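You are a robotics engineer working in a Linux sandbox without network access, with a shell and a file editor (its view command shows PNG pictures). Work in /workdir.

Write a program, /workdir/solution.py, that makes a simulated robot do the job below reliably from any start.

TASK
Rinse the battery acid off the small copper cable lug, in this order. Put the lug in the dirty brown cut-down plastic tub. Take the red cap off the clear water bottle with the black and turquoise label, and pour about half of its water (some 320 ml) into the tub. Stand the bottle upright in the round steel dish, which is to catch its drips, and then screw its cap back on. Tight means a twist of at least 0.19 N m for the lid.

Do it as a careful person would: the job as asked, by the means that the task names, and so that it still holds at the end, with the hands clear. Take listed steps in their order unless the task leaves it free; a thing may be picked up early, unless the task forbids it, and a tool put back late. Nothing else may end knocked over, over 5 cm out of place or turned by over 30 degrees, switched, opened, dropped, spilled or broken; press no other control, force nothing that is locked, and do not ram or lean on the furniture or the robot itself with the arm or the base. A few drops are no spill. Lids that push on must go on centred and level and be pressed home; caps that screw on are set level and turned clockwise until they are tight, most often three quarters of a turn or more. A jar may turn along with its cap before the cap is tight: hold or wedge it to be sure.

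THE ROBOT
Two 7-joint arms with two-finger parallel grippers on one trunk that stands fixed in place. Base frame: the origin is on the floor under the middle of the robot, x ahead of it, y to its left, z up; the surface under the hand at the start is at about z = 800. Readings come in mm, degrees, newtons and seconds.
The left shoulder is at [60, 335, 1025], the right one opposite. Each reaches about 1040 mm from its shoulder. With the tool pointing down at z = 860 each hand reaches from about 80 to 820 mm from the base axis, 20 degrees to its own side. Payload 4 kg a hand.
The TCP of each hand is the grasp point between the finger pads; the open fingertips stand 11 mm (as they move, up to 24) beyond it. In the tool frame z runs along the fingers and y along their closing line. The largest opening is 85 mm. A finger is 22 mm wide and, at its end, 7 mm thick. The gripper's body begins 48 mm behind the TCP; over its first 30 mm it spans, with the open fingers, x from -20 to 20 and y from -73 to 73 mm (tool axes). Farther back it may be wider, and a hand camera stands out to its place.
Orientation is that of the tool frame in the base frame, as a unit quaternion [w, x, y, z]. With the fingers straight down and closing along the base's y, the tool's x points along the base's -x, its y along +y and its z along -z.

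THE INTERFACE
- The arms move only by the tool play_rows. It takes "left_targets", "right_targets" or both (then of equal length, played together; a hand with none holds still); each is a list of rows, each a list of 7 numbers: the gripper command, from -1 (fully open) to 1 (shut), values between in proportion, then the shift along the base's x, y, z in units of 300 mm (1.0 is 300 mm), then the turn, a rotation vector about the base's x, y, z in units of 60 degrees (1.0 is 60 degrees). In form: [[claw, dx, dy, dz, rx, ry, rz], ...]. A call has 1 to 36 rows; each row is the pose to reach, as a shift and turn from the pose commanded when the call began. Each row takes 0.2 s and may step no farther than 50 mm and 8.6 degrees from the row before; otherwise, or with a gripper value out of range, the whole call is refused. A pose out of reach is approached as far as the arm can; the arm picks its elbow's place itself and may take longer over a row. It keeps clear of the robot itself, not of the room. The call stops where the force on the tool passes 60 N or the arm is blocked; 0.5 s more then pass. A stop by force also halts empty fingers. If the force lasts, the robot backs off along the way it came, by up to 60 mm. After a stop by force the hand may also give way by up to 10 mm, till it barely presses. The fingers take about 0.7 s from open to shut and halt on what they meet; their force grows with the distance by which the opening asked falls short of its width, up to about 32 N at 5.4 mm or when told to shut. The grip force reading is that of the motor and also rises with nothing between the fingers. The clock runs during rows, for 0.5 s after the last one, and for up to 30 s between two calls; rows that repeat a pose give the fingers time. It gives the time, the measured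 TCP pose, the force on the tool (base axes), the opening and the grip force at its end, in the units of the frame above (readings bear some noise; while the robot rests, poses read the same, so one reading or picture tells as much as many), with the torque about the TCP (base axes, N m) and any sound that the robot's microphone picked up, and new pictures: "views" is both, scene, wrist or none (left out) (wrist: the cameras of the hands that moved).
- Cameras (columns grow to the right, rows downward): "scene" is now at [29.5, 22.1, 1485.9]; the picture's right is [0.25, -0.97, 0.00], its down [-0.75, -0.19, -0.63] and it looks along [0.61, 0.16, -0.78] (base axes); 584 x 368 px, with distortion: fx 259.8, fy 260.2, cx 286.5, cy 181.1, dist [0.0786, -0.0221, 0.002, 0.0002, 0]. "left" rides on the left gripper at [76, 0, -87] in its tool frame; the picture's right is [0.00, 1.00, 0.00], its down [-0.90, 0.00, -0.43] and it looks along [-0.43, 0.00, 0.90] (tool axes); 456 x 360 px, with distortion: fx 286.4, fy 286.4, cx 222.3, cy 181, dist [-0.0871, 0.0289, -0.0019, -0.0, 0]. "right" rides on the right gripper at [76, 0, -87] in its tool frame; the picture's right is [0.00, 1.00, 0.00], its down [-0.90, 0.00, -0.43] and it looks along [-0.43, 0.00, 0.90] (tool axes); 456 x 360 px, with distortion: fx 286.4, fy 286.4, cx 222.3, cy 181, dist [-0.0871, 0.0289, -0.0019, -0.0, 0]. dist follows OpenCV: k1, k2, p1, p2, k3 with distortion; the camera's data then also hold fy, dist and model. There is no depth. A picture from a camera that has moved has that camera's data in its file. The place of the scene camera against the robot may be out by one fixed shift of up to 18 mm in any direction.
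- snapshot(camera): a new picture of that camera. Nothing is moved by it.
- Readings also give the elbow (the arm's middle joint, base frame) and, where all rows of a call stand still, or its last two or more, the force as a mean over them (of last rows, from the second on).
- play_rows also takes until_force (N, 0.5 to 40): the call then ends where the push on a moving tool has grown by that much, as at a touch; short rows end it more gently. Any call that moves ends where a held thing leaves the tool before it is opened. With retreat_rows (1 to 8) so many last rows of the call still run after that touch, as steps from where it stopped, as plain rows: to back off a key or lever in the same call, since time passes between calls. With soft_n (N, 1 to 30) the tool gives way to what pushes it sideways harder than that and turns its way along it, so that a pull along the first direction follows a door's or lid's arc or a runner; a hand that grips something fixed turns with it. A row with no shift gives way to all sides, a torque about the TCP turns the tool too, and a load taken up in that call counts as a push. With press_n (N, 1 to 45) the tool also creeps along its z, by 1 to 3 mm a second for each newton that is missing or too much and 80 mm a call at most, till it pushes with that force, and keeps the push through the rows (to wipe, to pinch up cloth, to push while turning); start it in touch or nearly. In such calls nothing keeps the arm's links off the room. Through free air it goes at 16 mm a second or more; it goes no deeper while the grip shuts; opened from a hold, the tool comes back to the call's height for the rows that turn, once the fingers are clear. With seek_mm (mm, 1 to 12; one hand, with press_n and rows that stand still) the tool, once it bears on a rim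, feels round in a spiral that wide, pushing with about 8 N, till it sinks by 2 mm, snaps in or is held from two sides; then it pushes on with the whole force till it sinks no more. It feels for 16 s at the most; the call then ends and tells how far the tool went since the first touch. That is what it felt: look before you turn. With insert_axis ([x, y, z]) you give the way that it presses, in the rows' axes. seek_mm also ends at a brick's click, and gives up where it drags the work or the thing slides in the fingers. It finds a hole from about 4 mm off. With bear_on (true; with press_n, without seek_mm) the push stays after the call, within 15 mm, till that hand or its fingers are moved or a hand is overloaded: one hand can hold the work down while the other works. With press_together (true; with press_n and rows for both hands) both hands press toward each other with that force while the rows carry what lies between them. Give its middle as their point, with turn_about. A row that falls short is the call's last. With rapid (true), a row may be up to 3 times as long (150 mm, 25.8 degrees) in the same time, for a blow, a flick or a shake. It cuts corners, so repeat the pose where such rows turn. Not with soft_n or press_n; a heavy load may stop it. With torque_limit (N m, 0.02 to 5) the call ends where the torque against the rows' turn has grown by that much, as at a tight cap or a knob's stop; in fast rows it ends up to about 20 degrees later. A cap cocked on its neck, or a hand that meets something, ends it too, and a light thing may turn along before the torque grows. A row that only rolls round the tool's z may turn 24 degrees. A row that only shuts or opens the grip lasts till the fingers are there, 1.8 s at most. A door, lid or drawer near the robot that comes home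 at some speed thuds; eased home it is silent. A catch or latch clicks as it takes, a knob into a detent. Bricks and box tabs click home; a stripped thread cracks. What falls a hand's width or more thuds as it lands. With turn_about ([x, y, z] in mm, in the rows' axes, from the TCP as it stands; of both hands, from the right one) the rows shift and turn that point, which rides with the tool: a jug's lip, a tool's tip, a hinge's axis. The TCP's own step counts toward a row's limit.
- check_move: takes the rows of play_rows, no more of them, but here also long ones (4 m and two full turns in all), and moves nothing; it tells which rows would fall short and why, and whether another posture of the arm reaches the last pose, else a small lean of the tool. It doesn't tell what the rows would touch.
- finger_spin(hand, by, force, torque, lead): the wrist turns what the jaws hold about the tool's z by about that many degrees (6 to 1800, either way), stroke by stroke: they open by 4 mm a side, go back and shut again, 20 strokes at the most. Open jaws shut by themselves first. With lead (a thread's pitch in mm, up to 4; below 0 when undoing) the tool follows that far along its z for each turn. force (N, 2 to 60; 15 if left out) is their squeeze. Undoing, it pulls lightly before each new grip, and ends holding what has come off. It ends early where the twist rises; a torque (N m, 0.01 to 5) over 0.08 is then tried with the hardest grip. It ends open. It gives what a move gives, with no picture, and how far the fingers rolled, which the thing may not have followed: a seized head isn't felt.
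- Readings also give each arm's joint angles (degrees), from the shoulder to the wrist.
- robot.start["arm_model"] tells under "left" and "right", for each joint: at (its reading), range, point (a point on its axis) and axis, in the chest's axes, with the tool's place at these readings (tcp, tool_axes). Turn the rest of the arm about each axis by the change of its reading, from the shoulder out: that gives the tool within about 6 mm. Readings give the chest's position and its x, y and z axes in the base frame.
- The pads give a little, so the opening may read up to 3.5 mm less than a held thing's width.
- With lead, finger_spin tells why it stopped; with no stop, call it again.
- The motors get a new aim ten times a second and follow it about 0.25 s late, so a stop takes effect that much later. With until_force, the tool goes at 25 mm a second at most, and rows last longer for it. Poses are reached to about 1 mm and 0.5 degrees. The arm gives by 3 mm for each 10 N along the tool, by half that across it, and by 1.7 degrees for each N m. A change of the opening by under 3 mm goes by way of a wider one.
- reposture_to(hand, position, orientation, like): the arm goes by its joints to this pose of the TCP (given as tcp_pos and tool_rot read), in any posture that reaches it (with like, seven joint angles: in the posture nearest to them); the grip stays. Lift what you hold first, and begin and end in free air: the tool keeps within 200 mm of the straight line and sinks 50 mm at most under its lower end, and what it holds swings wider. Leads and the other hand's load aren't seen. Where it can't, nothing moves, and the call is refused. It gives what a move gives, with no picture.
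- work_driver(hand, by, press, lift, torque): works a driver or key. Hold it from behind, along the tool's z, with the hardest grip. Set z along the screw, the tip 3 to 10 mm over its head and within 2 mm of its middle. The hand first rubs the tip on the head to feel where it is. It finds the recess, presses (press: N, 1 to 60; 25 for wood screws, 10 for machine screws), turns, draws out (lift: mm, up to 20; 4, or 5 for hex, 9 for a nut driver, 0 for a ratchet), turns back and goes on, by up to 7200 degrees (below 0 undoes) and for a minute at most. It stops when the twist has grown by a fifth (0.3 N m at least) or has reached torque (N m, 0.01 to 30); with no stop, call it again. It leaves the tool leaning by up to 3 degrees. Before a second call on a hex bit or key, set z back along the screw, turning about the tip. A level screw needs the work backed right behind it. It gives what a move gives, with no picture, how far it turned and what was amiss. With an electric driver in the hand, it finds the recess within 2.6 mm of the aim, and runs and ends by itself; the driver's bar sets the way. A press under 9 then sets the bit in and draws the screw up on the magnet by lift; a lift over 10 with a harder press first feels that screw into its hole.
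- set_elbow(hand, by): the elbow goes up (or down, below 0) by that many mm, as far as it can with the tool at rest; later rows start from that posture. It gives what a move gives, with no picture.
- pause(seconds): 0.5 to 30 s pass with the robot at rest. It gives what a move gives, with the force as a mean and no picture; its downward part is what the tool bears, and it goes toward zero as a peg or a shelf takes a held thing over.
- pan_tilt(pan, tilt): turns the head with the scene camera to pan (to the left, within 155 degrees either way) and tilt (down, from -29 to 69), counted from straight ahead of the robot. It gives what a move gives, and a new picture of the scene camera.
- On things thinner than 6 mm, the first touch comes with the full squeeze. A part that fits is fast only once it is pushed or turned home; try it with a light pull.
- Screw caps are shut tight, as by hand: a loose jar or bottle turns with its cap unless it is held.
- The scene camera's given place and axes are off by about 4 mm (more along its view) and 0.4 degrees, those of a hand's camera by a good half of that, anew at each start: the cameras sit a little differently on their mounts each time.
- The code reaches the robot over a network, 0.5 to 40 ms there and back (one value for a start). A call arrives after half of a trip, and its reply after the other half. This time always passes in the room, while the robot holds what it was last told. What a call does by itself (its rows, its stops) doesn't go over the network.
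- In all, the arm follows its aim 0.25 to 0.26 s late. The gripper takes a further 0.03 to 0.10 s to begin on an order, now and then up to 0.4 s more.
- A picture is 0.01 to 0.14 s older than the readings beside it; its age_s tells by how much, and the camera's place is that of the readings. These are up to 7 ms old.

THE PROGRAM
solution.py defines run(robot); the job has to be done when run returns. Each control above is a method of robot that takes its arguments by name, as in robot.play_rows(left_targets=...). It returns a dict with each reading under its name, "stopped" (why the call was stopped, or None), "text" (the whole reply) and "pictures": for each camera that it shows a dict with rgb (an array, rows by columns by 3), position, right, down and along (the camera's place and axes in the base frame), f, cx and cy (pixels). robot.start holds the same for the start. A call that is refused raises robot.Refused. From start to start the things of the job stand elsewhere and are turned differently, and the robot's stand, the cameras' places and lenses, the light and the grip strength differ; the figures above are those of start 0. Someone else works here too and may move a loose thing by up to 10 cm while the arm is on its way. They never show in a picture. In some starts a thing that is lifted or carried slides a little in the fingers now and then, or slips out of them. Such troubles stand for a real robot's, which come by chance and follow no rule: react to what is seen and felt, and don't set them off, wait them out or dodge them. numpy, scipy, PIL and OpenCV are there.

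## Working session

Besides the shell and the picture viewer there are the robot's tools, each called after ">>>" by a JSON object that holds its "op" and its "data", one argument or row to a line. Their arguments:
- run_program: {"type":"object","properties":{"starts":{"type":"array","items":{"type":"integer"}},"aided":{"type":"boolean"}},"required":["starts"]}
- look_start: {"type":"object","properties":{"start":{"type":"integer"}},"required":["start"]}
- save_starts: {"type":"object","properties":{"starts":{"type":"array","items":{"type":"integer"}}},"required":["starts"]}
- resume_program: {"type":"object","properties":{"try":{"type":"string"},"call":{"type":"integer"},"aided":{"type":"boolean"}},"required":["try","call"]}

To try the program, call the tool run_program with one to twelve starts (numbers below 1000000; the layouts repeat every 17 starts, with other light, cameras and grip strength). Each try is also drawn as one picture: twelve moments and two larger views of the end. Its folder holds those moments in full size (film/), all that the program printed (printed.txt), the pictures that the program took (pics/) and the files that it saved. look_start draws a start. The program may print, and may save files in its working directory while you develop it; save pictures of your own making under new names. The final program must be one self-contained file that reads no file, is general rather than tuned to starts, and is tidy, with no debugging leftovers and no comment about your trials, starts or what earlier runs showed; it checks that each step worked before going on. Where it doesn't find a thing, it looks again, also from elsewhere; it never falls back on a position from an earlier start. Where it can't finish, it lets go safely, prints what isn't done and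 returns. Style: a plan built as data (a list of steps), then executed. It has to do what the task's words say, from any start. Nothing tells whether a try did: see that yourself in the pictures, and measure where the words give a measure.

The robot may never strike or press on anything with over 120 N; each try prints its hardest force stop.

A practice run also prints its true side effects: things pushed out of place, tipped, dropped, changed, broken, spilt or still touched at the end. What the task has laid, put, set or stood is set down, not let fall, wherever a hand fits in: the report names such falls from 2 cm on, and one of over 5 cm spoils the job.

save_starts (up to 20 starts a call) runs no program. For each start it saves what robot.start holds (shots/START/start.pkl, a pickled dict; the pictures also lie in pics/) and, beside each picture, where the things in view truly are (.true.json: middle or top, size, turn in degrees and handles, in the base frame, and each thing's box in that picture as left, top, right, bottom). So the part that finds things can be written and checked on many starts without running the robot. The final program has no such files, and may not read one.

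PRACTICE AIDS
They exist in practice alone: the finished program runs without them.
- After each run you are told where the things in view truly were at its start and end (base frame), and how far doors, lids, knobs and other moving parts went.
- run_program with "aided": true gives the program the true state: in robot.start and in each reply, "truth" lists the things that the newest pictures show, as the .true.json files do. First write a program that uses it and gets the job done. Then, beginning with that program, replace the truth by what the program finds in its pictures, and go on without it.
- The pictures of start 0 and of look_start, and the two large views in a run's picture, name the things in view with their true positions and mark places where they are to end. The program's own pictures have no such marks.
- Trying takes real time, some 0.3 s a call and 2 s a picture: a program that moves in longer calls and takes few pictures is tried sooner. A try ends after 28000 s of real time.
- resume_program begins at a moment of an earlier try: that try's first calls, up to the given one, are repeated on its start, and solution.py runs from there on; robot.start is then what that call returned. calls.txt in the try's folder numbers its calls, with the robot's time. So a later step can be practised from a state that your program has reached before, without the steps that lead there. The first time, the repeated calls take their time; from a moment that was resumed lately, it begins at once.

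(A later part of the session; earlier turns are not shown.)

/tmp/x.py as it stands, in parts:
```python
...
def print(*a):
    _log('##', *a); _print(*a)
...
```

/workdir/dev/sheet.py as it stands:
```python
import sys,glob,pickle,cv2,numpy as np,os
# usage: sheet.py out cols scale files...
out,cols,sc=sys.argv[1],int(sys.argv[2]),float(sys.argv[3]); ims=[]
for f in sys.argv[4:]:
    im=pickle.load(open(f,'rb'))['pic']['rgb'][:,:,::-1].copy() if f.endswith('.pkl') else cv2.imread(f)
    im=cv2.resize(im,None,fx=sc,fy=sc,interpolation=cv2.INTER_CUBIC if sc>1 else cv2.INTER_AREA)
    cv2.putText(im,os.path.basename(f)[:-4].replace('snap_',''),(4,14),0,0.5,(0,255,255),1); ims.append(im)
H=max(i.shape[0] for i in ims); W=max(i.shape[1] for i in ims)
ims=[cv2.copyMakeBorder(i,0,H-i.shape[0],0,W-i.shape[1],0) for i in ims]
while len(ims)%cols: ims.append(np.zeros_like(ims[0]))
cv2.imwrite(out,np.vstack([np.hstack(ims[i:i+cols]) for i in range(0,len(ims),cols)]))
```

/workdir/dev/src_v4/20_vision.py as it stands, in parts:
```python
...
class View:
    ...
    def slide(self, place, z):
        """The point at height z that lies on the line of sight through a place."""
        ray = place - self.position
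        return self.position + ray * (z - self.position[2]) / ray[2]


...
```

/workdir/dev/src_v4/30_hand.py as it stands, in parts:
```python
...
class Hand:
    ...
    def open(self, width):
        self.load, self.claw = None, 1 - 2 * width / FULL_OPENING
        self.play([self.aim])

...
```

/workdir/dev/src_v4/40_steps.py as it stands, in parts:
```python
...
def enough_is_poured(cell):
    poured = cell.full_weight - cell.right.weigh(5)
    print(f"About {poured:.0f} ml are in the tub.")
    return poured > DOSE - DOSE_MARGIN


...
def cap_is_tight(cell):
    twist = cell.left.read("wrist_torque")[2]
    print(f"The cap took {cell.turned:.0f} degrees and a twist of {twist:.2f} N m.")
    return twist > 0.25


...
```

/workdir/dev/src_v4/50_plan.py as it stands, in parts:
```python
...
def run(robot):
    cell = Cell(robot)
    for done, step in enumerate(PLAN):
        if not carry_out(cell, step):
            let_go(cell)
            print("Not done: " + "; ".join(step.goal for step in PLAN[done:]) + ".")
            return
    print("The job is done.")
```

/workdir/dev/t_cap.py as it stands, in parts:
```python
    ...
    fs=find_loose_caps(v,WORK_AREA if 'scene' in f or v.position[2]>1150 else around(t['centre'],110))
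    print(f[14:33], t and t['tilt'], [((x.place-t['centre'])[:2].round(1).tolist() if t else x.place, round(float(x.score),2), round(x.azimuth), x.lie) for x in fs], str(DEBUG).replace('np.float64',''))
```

```bash
cd /workdir && python3 dev/sheet.py view/a.png 3 1.3 runs/017_start21/snap_02[2467]_*.pkl runs/017_start21/snap_025_*.pkl runs/017_start21/snap_029_*.pkl; grep -E 'snap|spot|=====' runs/017_start18/log.txt | sed -E 's/np.float64//g; s/; (dish|lid|bottle)[^;]*//g; s/ +/ /g' | cut -c1-170 | head -40
```

```text
===== find the lug, the tub, the bottle and the dish
 17.0 snap 0 left lug [ 524. -418. 805.] y21.0 t0; tub [ 494. -293. 837.] y-27.0 t0
===== put the lug in the tub
 20.4 snap 1 right lug [ 524. -418. 805.] y21.0 t0; tub [ 494. -293. 837.] y-27.0 t0
 spot tub (array([ 494.8, -292.4, 872. ]), 1.27, 0, 'upright') ERR [0.8 0.6] shift [0. 0. 0.]
 21.9 snap 2 right lug [ 524. -418. 805.] y21.0 t0; tub [ 494. -293. 837.] y-27.0 t0
 spot lug (array([ 525.3, -415.9, 804. ]), 0.94, 25, 'upright') ERR [1.3 2.1] shift [0. 0. 0.]
 24.4 snap 3 right lug [ 524. -418. 805.] y21.0 t0; tub [ 536. -242. 837.] y-27.0 t0
 spot lug (array([ 525.7, -416. , 804. ]), 0.83, 21, 'upright') ERR [1.7 2. ] shift [0. 0. 0.]
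 32.2 snap 4 right lug [ 485. -292. 902.] y6.0 t2; tub [ 536. -242. 837.] y-27.0 t0
 spot tub (array([ 535.2, -241.7, 872. ]), 1.22, 0, 'upright') ERR [-0.8 0.3] shift [0. 0. 0.]
 33.5 snap 5 right lug [ 525. -243. 901.] y11.0 t2; tub [ 536. -242. 837.] y-27.0 t0
 spot tub (array([ 536.6, -242.2, 872. ]), 1.15, 0, 'upright') ERR [ 0.6 -0.2] shift [0. 0. 0.]
 44.7 snap 6 right lug [ 526. -243. 809.] y12.0 t0; tub [ 536. -242. 837.] y-27.0 t0
 spot tub (array([ 536. , -241.2, 872. ]), 1.19, 0, 'upright') ERR [0. 0.8] shift [0. 0. 0.]
 44.7 snap 7 right lug [ 526. -243. 809.] y12.0 t0; tub [ 536. -242. 837.] y-27.0 t0
===== take hold of the bottle
 58.4 snap 8 left lug [ 526. -243. 809.] y12.0 t0; tub [ 536. -242. 837.] y-27.0 t0
 spot bottle (array([ 354.9, 41.9, 1046. ]), 0.82, 0, 'upright') ERR [ 0.9 -1.1] shift [0. 0. 0.]
 60.9 snap 9 left lug [ 526. -243. 809.] y12.0 t0; tub [ 536. -242. 837.] y-27.0 t0
 spot bottle (array([ 356.9, 42.5, 1046. ]), 0.9, 0, 'upright') ERR [ 2.9 -0.5] shift [0. 0. 0.]
 65.4 snap 10 left lug [ 526. -243. 809.] y12.0 t0; tub [ 536. -242. 837.] y-27.0 t0
 spot bottle (array([ 352.6, 41.8, 1046. ]), 0.84, 0, 'upright') ERR [-1.4 -1.2] shift [0. 0. 0.]
 67.7 snap 11 left lug [ 526. -243. 809.] y12.0 t0; tub [ 536. -242. 837.] y-27.0 t0
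 spot bottle (array([ 354.4, 43.9, 1046. ]), 0.85, 0, 'upright') ERR [0.4 0.9] shift [-2. -1.7 -1.2]
 69.8 snap 12 left lug [ 526. -243. 809.] y12.0 t0; tub [ 536. -242. 837.] y-27.0 t0
 spot bottle (array([ 354.4, 44. , 1046. ]), 0.84, 0, 'upright') ERR [0.4 1. ] shift [-2. -1.7 -1.2]
 72.0 snap 13 left lug [ 526. -243. 809.] y12.0 t0; tub [ 536. -242. 837.] y-27.0 t0
 spot bottle (array([ 354.4, 43.9, 1046. ]), 0.85, 0, 'upright') ERR [0.4 0.9] shift [-2. -1.7 -1.2]
 73.6 snap 14 left lug [ 526. -243. 809.] y12.0 t0; tub [ 536. -242. 837.] y-27.0 t0
 spot bottle (array([ 354.4, 43.9, 1046. ]), 0.86, 0, 'upright') ERR [0.4 0.9] shift [-2. -1.7 -1.2]
 78.9 snap 15 left lug [ 526. -243. 809.] y12.0 t0; tub [ 536. -242. 837.] y-27.0 t0
 spot bottle (array([ 354.9, 44.6, 1046. ]), 0.89, 0, 'upright') ERR [-0.1 0.6] shift [-2. -1.7 -1.2]
===== take the cap off
===== lift the bottle
 118.4 snap 16 right lug [ 526. -243. 809.] y12.0 t0; tub [ 536. -242. 837.] y-27.0 t0
===== pour half of the water into the tub
 118.4 snap 17 right lug [ 526. -243. 809.] y12.0 t0; tub [ 536. -242. 837.] y-27.0 t0
 127.5 snap 18 right lug [ 526. -243. 809.] y12.0 t0; tub [ 536. -242. 837.] y-27.0 t0
 127.5 snap 19 left lug [ 526. -243. 809.] y12.0 t0; tub [ 536. -242. 837.] y-27.0 t0
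```

View /workdir/view/a.png

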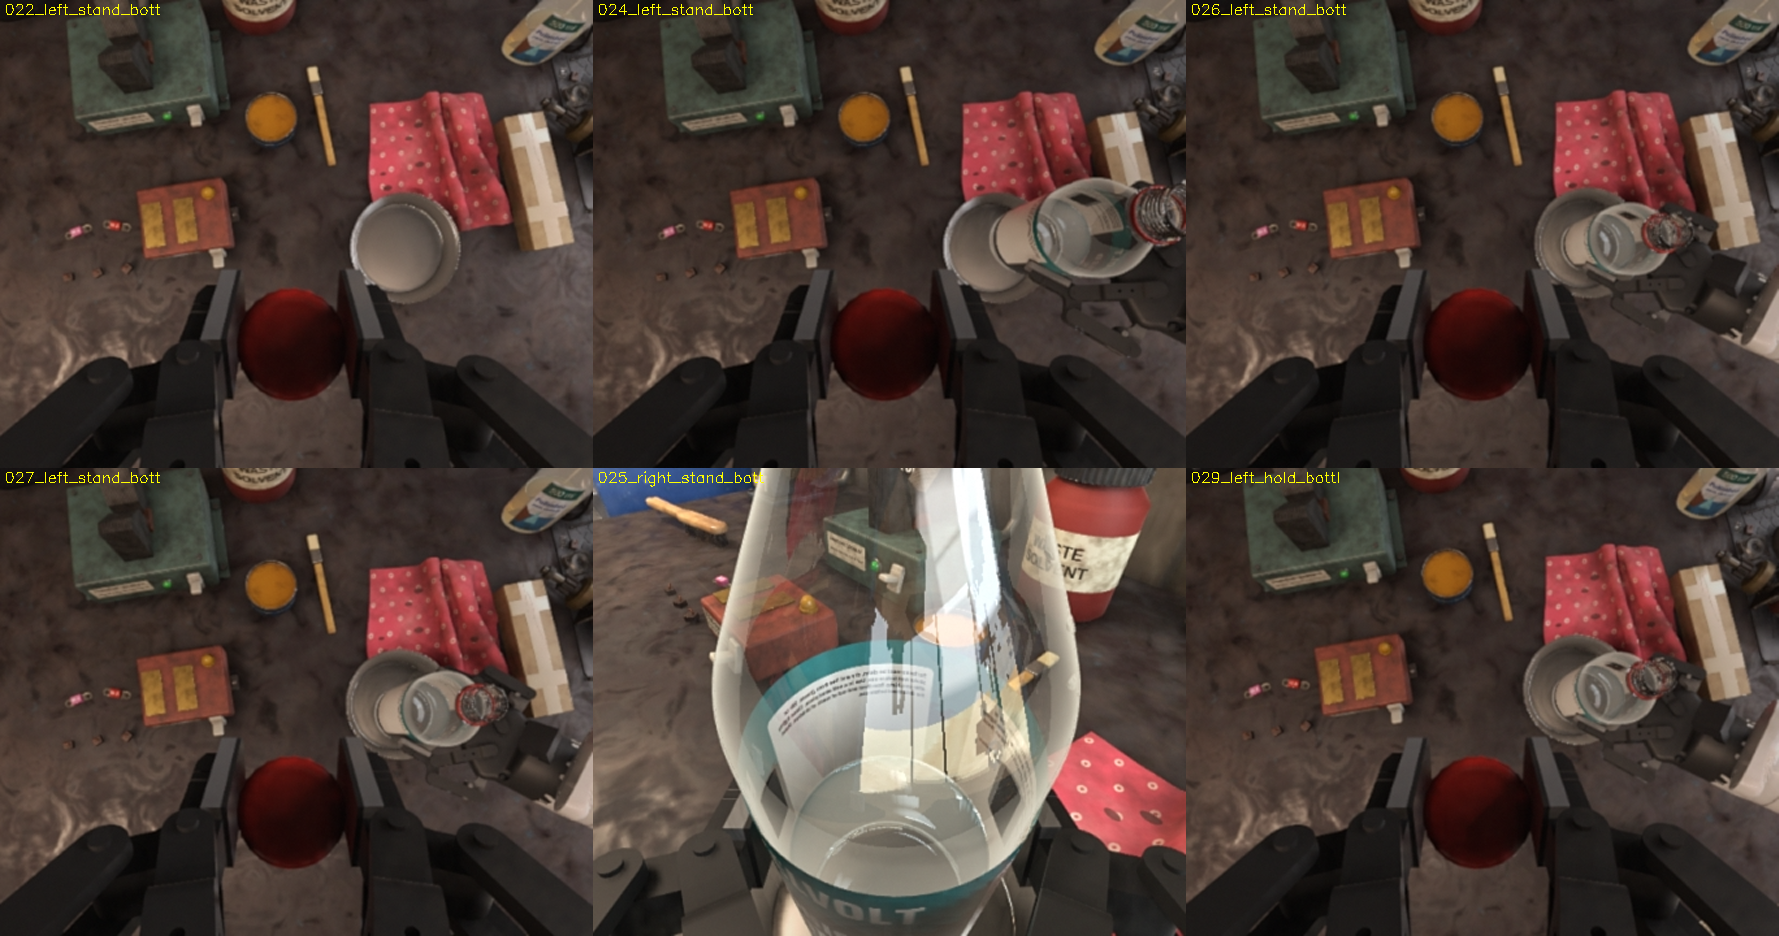

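```bash
cd /workdir && for s in 2 6 7 10 17 18 20 21; do echo -n "$s: "; grep -E 'snap' runs/017_start$s/log.txt | awk '$1>100' | grep -oE 'lid \[[^]]*\] y[-0-9.]+ t[0-9]+' | sed -E 's/.*t([0-9]+)$/\1/' | tr '\n' ' '; echo; grep -E "^\[" runs/017_start$s/log.txt | tr '\n' ' ' | sed -E 's/ True//g; s/\/[0-9]+\]/]/g'; echo; done; sed -E 's/np.float64//g; s/; (tub|lug|dish)[^;]*//g; s/ e\[[^]]*\]//; s/ q\[[^]]*\]//; s/ +/ /g' runs/017_start21/log.txt | awk '/take the cap off/{p=1} /pour half/{p=0} p' | cut -c1-200
```

```text
2: 3 3 3 3 3 3 3 3 3 3 3 3 3 3 3 3 0 0 0 
[17s] survey [47s] put_lug_in_tub [82s] hold_bottle [116s] unscrew_cap [123s] lift_bottle [169s] pour [187s] stand_bottle_in_dish [191s] hold_bottle [205s] set_cap_on_neck [241s] screw_cap_tight [254s] clear_hands 
6: 7 7 7 7 7 7 7 11 11 11 11 11 11 11 11 11 0 0 0 
[16s] survey [49s] put_lug_in_tub [82s] hold_bottle [116s] unscrew_cap [124s] lift_bottle [172s] pour [189s] stand_bottle_in_dish [194s] hold_bottle [207s] set_cap_on_neck [243s] screw_cap_tight [255s] clear_hands 
7: 1 1 1 1 1 1 1 2 2 2 2 2 2 2 2 2 1 1 1 
[17s] survey [49s] put_lug_in_tub [83s] hold_bottle [116s] unscrew_cap [124s] lift_bottle [176s] pour [195s] stand_bottle_in_dish [200s] hold_bottle [209s] set_cap_on_neck [245s] screw_cap_tight [256s] clear_hands 
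10: 1 1 1 1 1 1 1 0 0 0 0 0 0 0 0 4 0 0 0 
[17s] survey [50s] put_lug_in_tub [82s] hold_bottle [113s] unscrew_cap [119s] lift_bottle [163s] pour [178s] stand_bottle_in_dish [184s] hold_bottle [196s] set_cap_on_neck [231s] screw_cap_tight [243s] clear_hands 
17: 0 0 0 0 0 0 0 0 0 0 0 0 0 0 0 0 0 0 0 
[18s] survey [49s] put_lug_in_tub [82s] hold_bottle [115s] unscrew_cap [122s] lift_bottle [169s] pour [185s] stand_bottle_in_dish [192s] hold_bottle [205s] set_cap_on_neck [238s] screw_cap_tight [250s] clear_hands 
18: 0 0 0 0 0 0 0 0 0 0 0 0 0 0 0 0 0 0 0 
[17s] survey [45s] put_lug_in_tub [79s] hold_bottle [112s] unscrew_cap [118s] lift_bottle [164s] pour [181s] stand_bottle_in_dish [186s] hold_bottle [194s] set_cap_on_neck [231s] screw_cap_tight [244s] clear_hands 
20: 0 0 0 0 0 0 0 3 3 3 3 3 3 3 3 3 1 1 1 
[17s] survey [47s] put_lug_in_tub [84s] hold_bottle [118s] unscrew_cap [124s] lift_bottle [171s] pour [187s] stand_bottle_in_dish [193s] hold_bottle [204s] set_cap_on_neck [240s] screw_cap_tight [252s] clear_hands 
21: 4 4 4 4 4 4 4 7 7 7 7 7 7 6 6 7 1 1 1 
[17s] survey [48s] put_lug_in_tub [81s] hold_bottle [116s] unscrew_cap [123s] lift_bottle [168s] pour [186s] stand_bottle_in_dish [191s] hold_bottle [199s] set_cap_on_neck [241s] screw_cap_tight [253s] clear_hands 
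===== take the cap off
 82.1 play_r l 1 p[ 513.4 272.4 1110. ] w50.2/0 F[-0.6 0.1 -0.7] T[0.03, 0.0, 0.0]
 83.0 play_r l 2 p[ 511.5 273.1 1074.1] w50.2/0 F[-0.2 0.4 -0.9] T[-0.02, 0.01, -0.01]
 83.9 play_r l 2 p[ 511.2 272. 1050.2] w50.2/0 F[0. 0.7 0.5] T[0.02, -0.03, 0.02]
 84.9 play_r l 2 p[ 511.9 272.8 1049.8] w50.2/0 F[ 0.6 -0.9 -1.3] T[0.02, 0.02, 0.01]
 86.5 play_r l 1 p[ 511.9 272.9 1049.8] w33.9/36 F[ 1.3 -0.1 0.2] T[0.01, -0.05, 0.03]
 90.3 play_r l 15 p[ 512. 273.8 1051.2] w33.9/37 F[ 0. 2.5 -3.3] T[0.13, -0.02, 0.01]
 91.2 play_r l 1 p[ 510.7 272.3 1052.6] w50.0/0 F[-0.9 0.4 -0.2] T[0.02, 0.03, -0.02]
 96.1 play_r l 19 p[ 512. 273. 1051.3] w50.0/0 F[-0.2 0.7 0.7] T[-0.01, 0.03, 0.02]
 97.7 play_r l 1 p[ 512. 272.9 1051.5] w33.8/36 F[-0.1 0.3 -0.6] T[0.01, 0.0, 0.03]
 101.5 play_r l 15 p[ 512. 274. 1052.8] w33.8/36 F[-0.2 1.7 0.2] T[0.13, 0.05, -0.01]
 102.5 play_r l 1 p[ 512.1 272.9 1052.8] w50.0/0 F[-0.1 1. 0. ] T[-0.02, 0.0, 0.0]
 107.3 play_r l 19 p[ 511.5 272.2 1053.2] w50.0/0 F[-0.1 0.4 -0.3] T[0.01, 0.0, 0.0]
 108.2 play_r l 2 p[ 512.5 273.5 1052.2] w50.0/0 F[0. 0.3 0.4] T[-0.02, -0.01, -0.01]
 109.8 play_r l 1 p[ 512. 273.2 1052.4] w33.9/36 F[-0.7 0.4 0.3] T[-0.01, 0.01, 0.01]
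 113.7 play_r l 15 p[ 511.8 273.4 1053.2] w33.9/37 F[-0.3 0.9 0.9] T[0.04, 0.02, 0.01]
 115.4 play_r l 6 {'until_force': 4} p[ 511.4 273.4 1076.9] w33.9/36 F[ 0.2 -0.2 -0.4] T[-0.01, 0.02, -0.04]
 116.3 play_r l 2 p[ 511.8 273. 1099.7] w33.9/37 F[-0.9 -0.5 -0.9] T[0.0, 0.03, 0.02]
[116s/121] unscrew_cap True
===== lift the bottle
 119.0 play_r l 11 p[ 475.1 233.5 1229.3] w33.7/35 F[-0.2 1.4 0. ] T[0.01, -0.01, 0.01]
 120.7 play_r r 5 p[511.8 271.7 929.2] w70.4/34 F[ 0.7 0.5 -6.6] T[-0.01, 0.01, -0.02]
 123.0 play_r r 9 p[ 511.7 272.6 1028. ] w70.4/33 F[-0.3 -0.1 -7.8] T[-0.02, 0.01, -0.01]
 123.0 snap 15 right lug [493. 78. 809.] y-137.0 t0; bottle [ 512. 274. 1045.] y-54.0 t0; lid [ 472. 234. 1218.] y-168.0 t4
 gauge right 0.0 true -1.0
[123s/135] lift_bottle True
```

View /workdir/runs/017_start18/film.png

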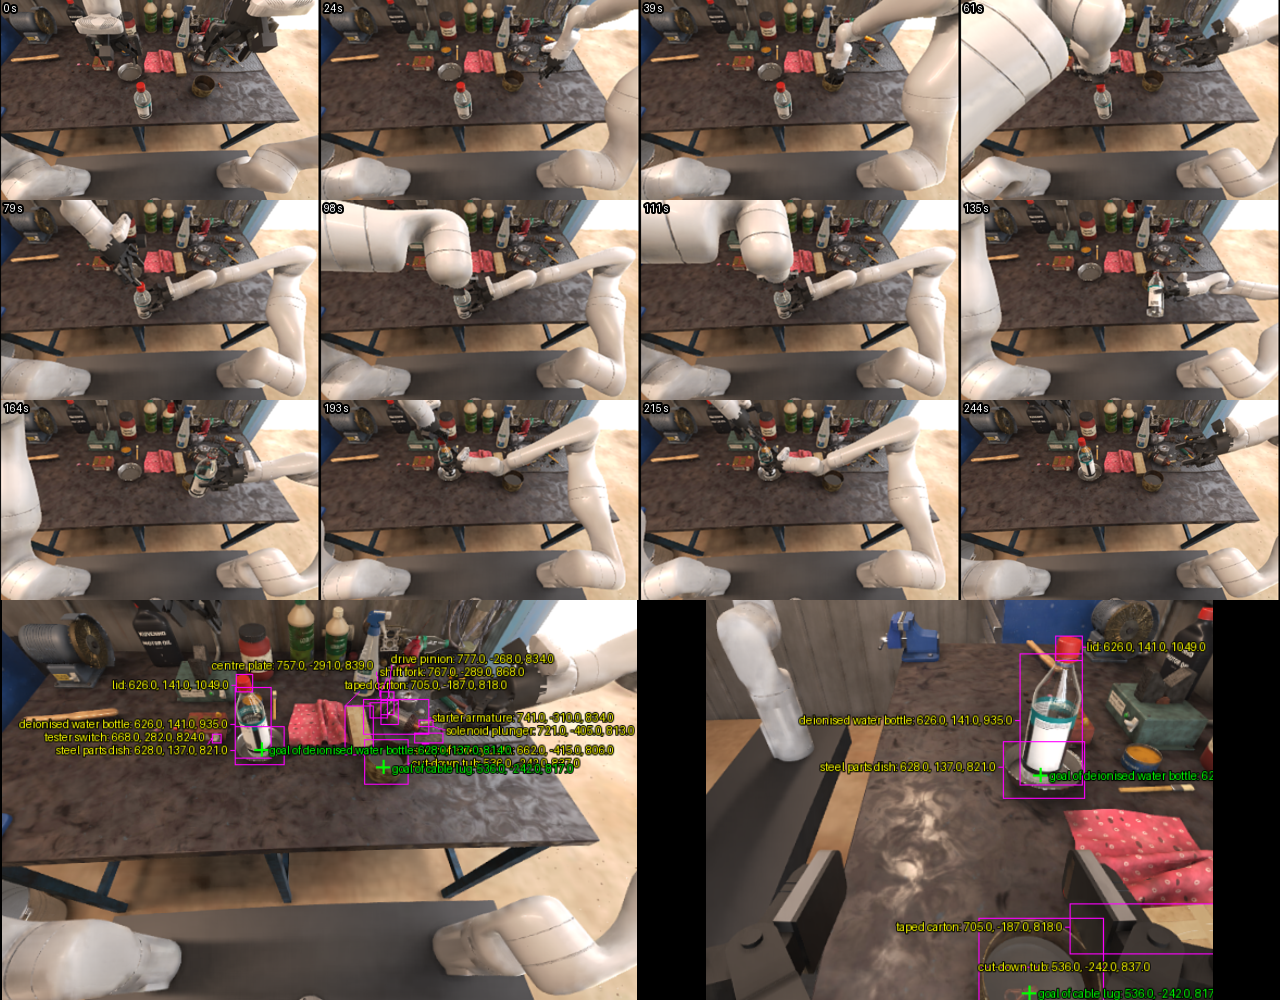

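```bash
cd /workdir
cat > dev/brief.py <<'E'
"""brief.py RUNPREFIX: one block per run: messages, jumps of things, cap tilt, slide."""
import sys,re,glob,numpy as np
for d in sorted(glob.glob(f'/workdir/runs/{sys.argv[1]}*'),key=lambda d:int(d.split('start')[1])):
    last={};ev=[];tilt=0;slide=0;step=''
    for l in open(d+'/log.txt'):
        if l.startswith('====='): step=l[6:].strip()[:18]
        if l.startswith('##') and not re.search('job is done',l): ev.append(l[3:].strip().replace('About ','').replace(' are in the tub.','').replace('The cap took ','').replace(' degrees and a twist of','°'))
        if l.startswith(('Traceback','REFUSED')): ev.append(l.strip())
        m=re.search(r'gauge \w+ ([-\d.]+) true ([-\d.]+)',l)
        if m: slide=max(slide,float(m[2]))
        if ' snap ' in l:
            t=float(l.split()[0])
            for n,p,tl in re.findall(r'(\w+) \[([^]]*)\] y\S+ t(\w+)',l):
                p=np.array(p.split(),float)
                if n=='lid' and tl!='None': tilt=max(tilt,int(tl))
                if n in last and n in('tub','dish','lug','bottle') and p[2]<(930 if n=='bottle' else 845 if n!='lug' else 807) and last[n][2]<(930 if n=='bottle' else 845) and np.hypot(*(p-last[n])[:2])>5: ev.append(f'<{t:.0f}s {step}: {n} {last[n][:2].astype(int)}->{p[:2].astype(int)}>')
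                last[n]=p
    print(d.split('/')[-1],f'captilt {tilt} slide {slide}:',' | '.join(ev))
E
python3 dev/brief.py 017
```

```text
017_start2 captilt 3 slide 2.5: 320 ml | 265° 0.61 N m.
017_start6 captilt 11 slide 0.4: 319 ml | 261° 0.43 N m.
017_start7 captilt 2 slide 7.4: 333 ml | 264° 0.46 N m.
017_start10 captilt 4 slide 0.3: 311 ml | 264° 0.43 N m.
017_start17 captilt 0 slide 0.4: 318 ml | 265° 0.41 N m.
017_start18 captilt 0 slide 0.1: <24s put the lug in the: tub [ 494 -293]->[ 536 -242]> | 318 ml | 265° 0.61 N m.
017_start20 captilt 3 slide 5.8: 307 ml | 264° 0.44 N m.
017_start21 captilt 7 slide 1.1: 314 ml | <182s stand the bottle i: dish [740  77]->[747  78]> | <186s stand the bottle i: dish [748  78]->[756  80]> | 262° 0.42 N m.
```

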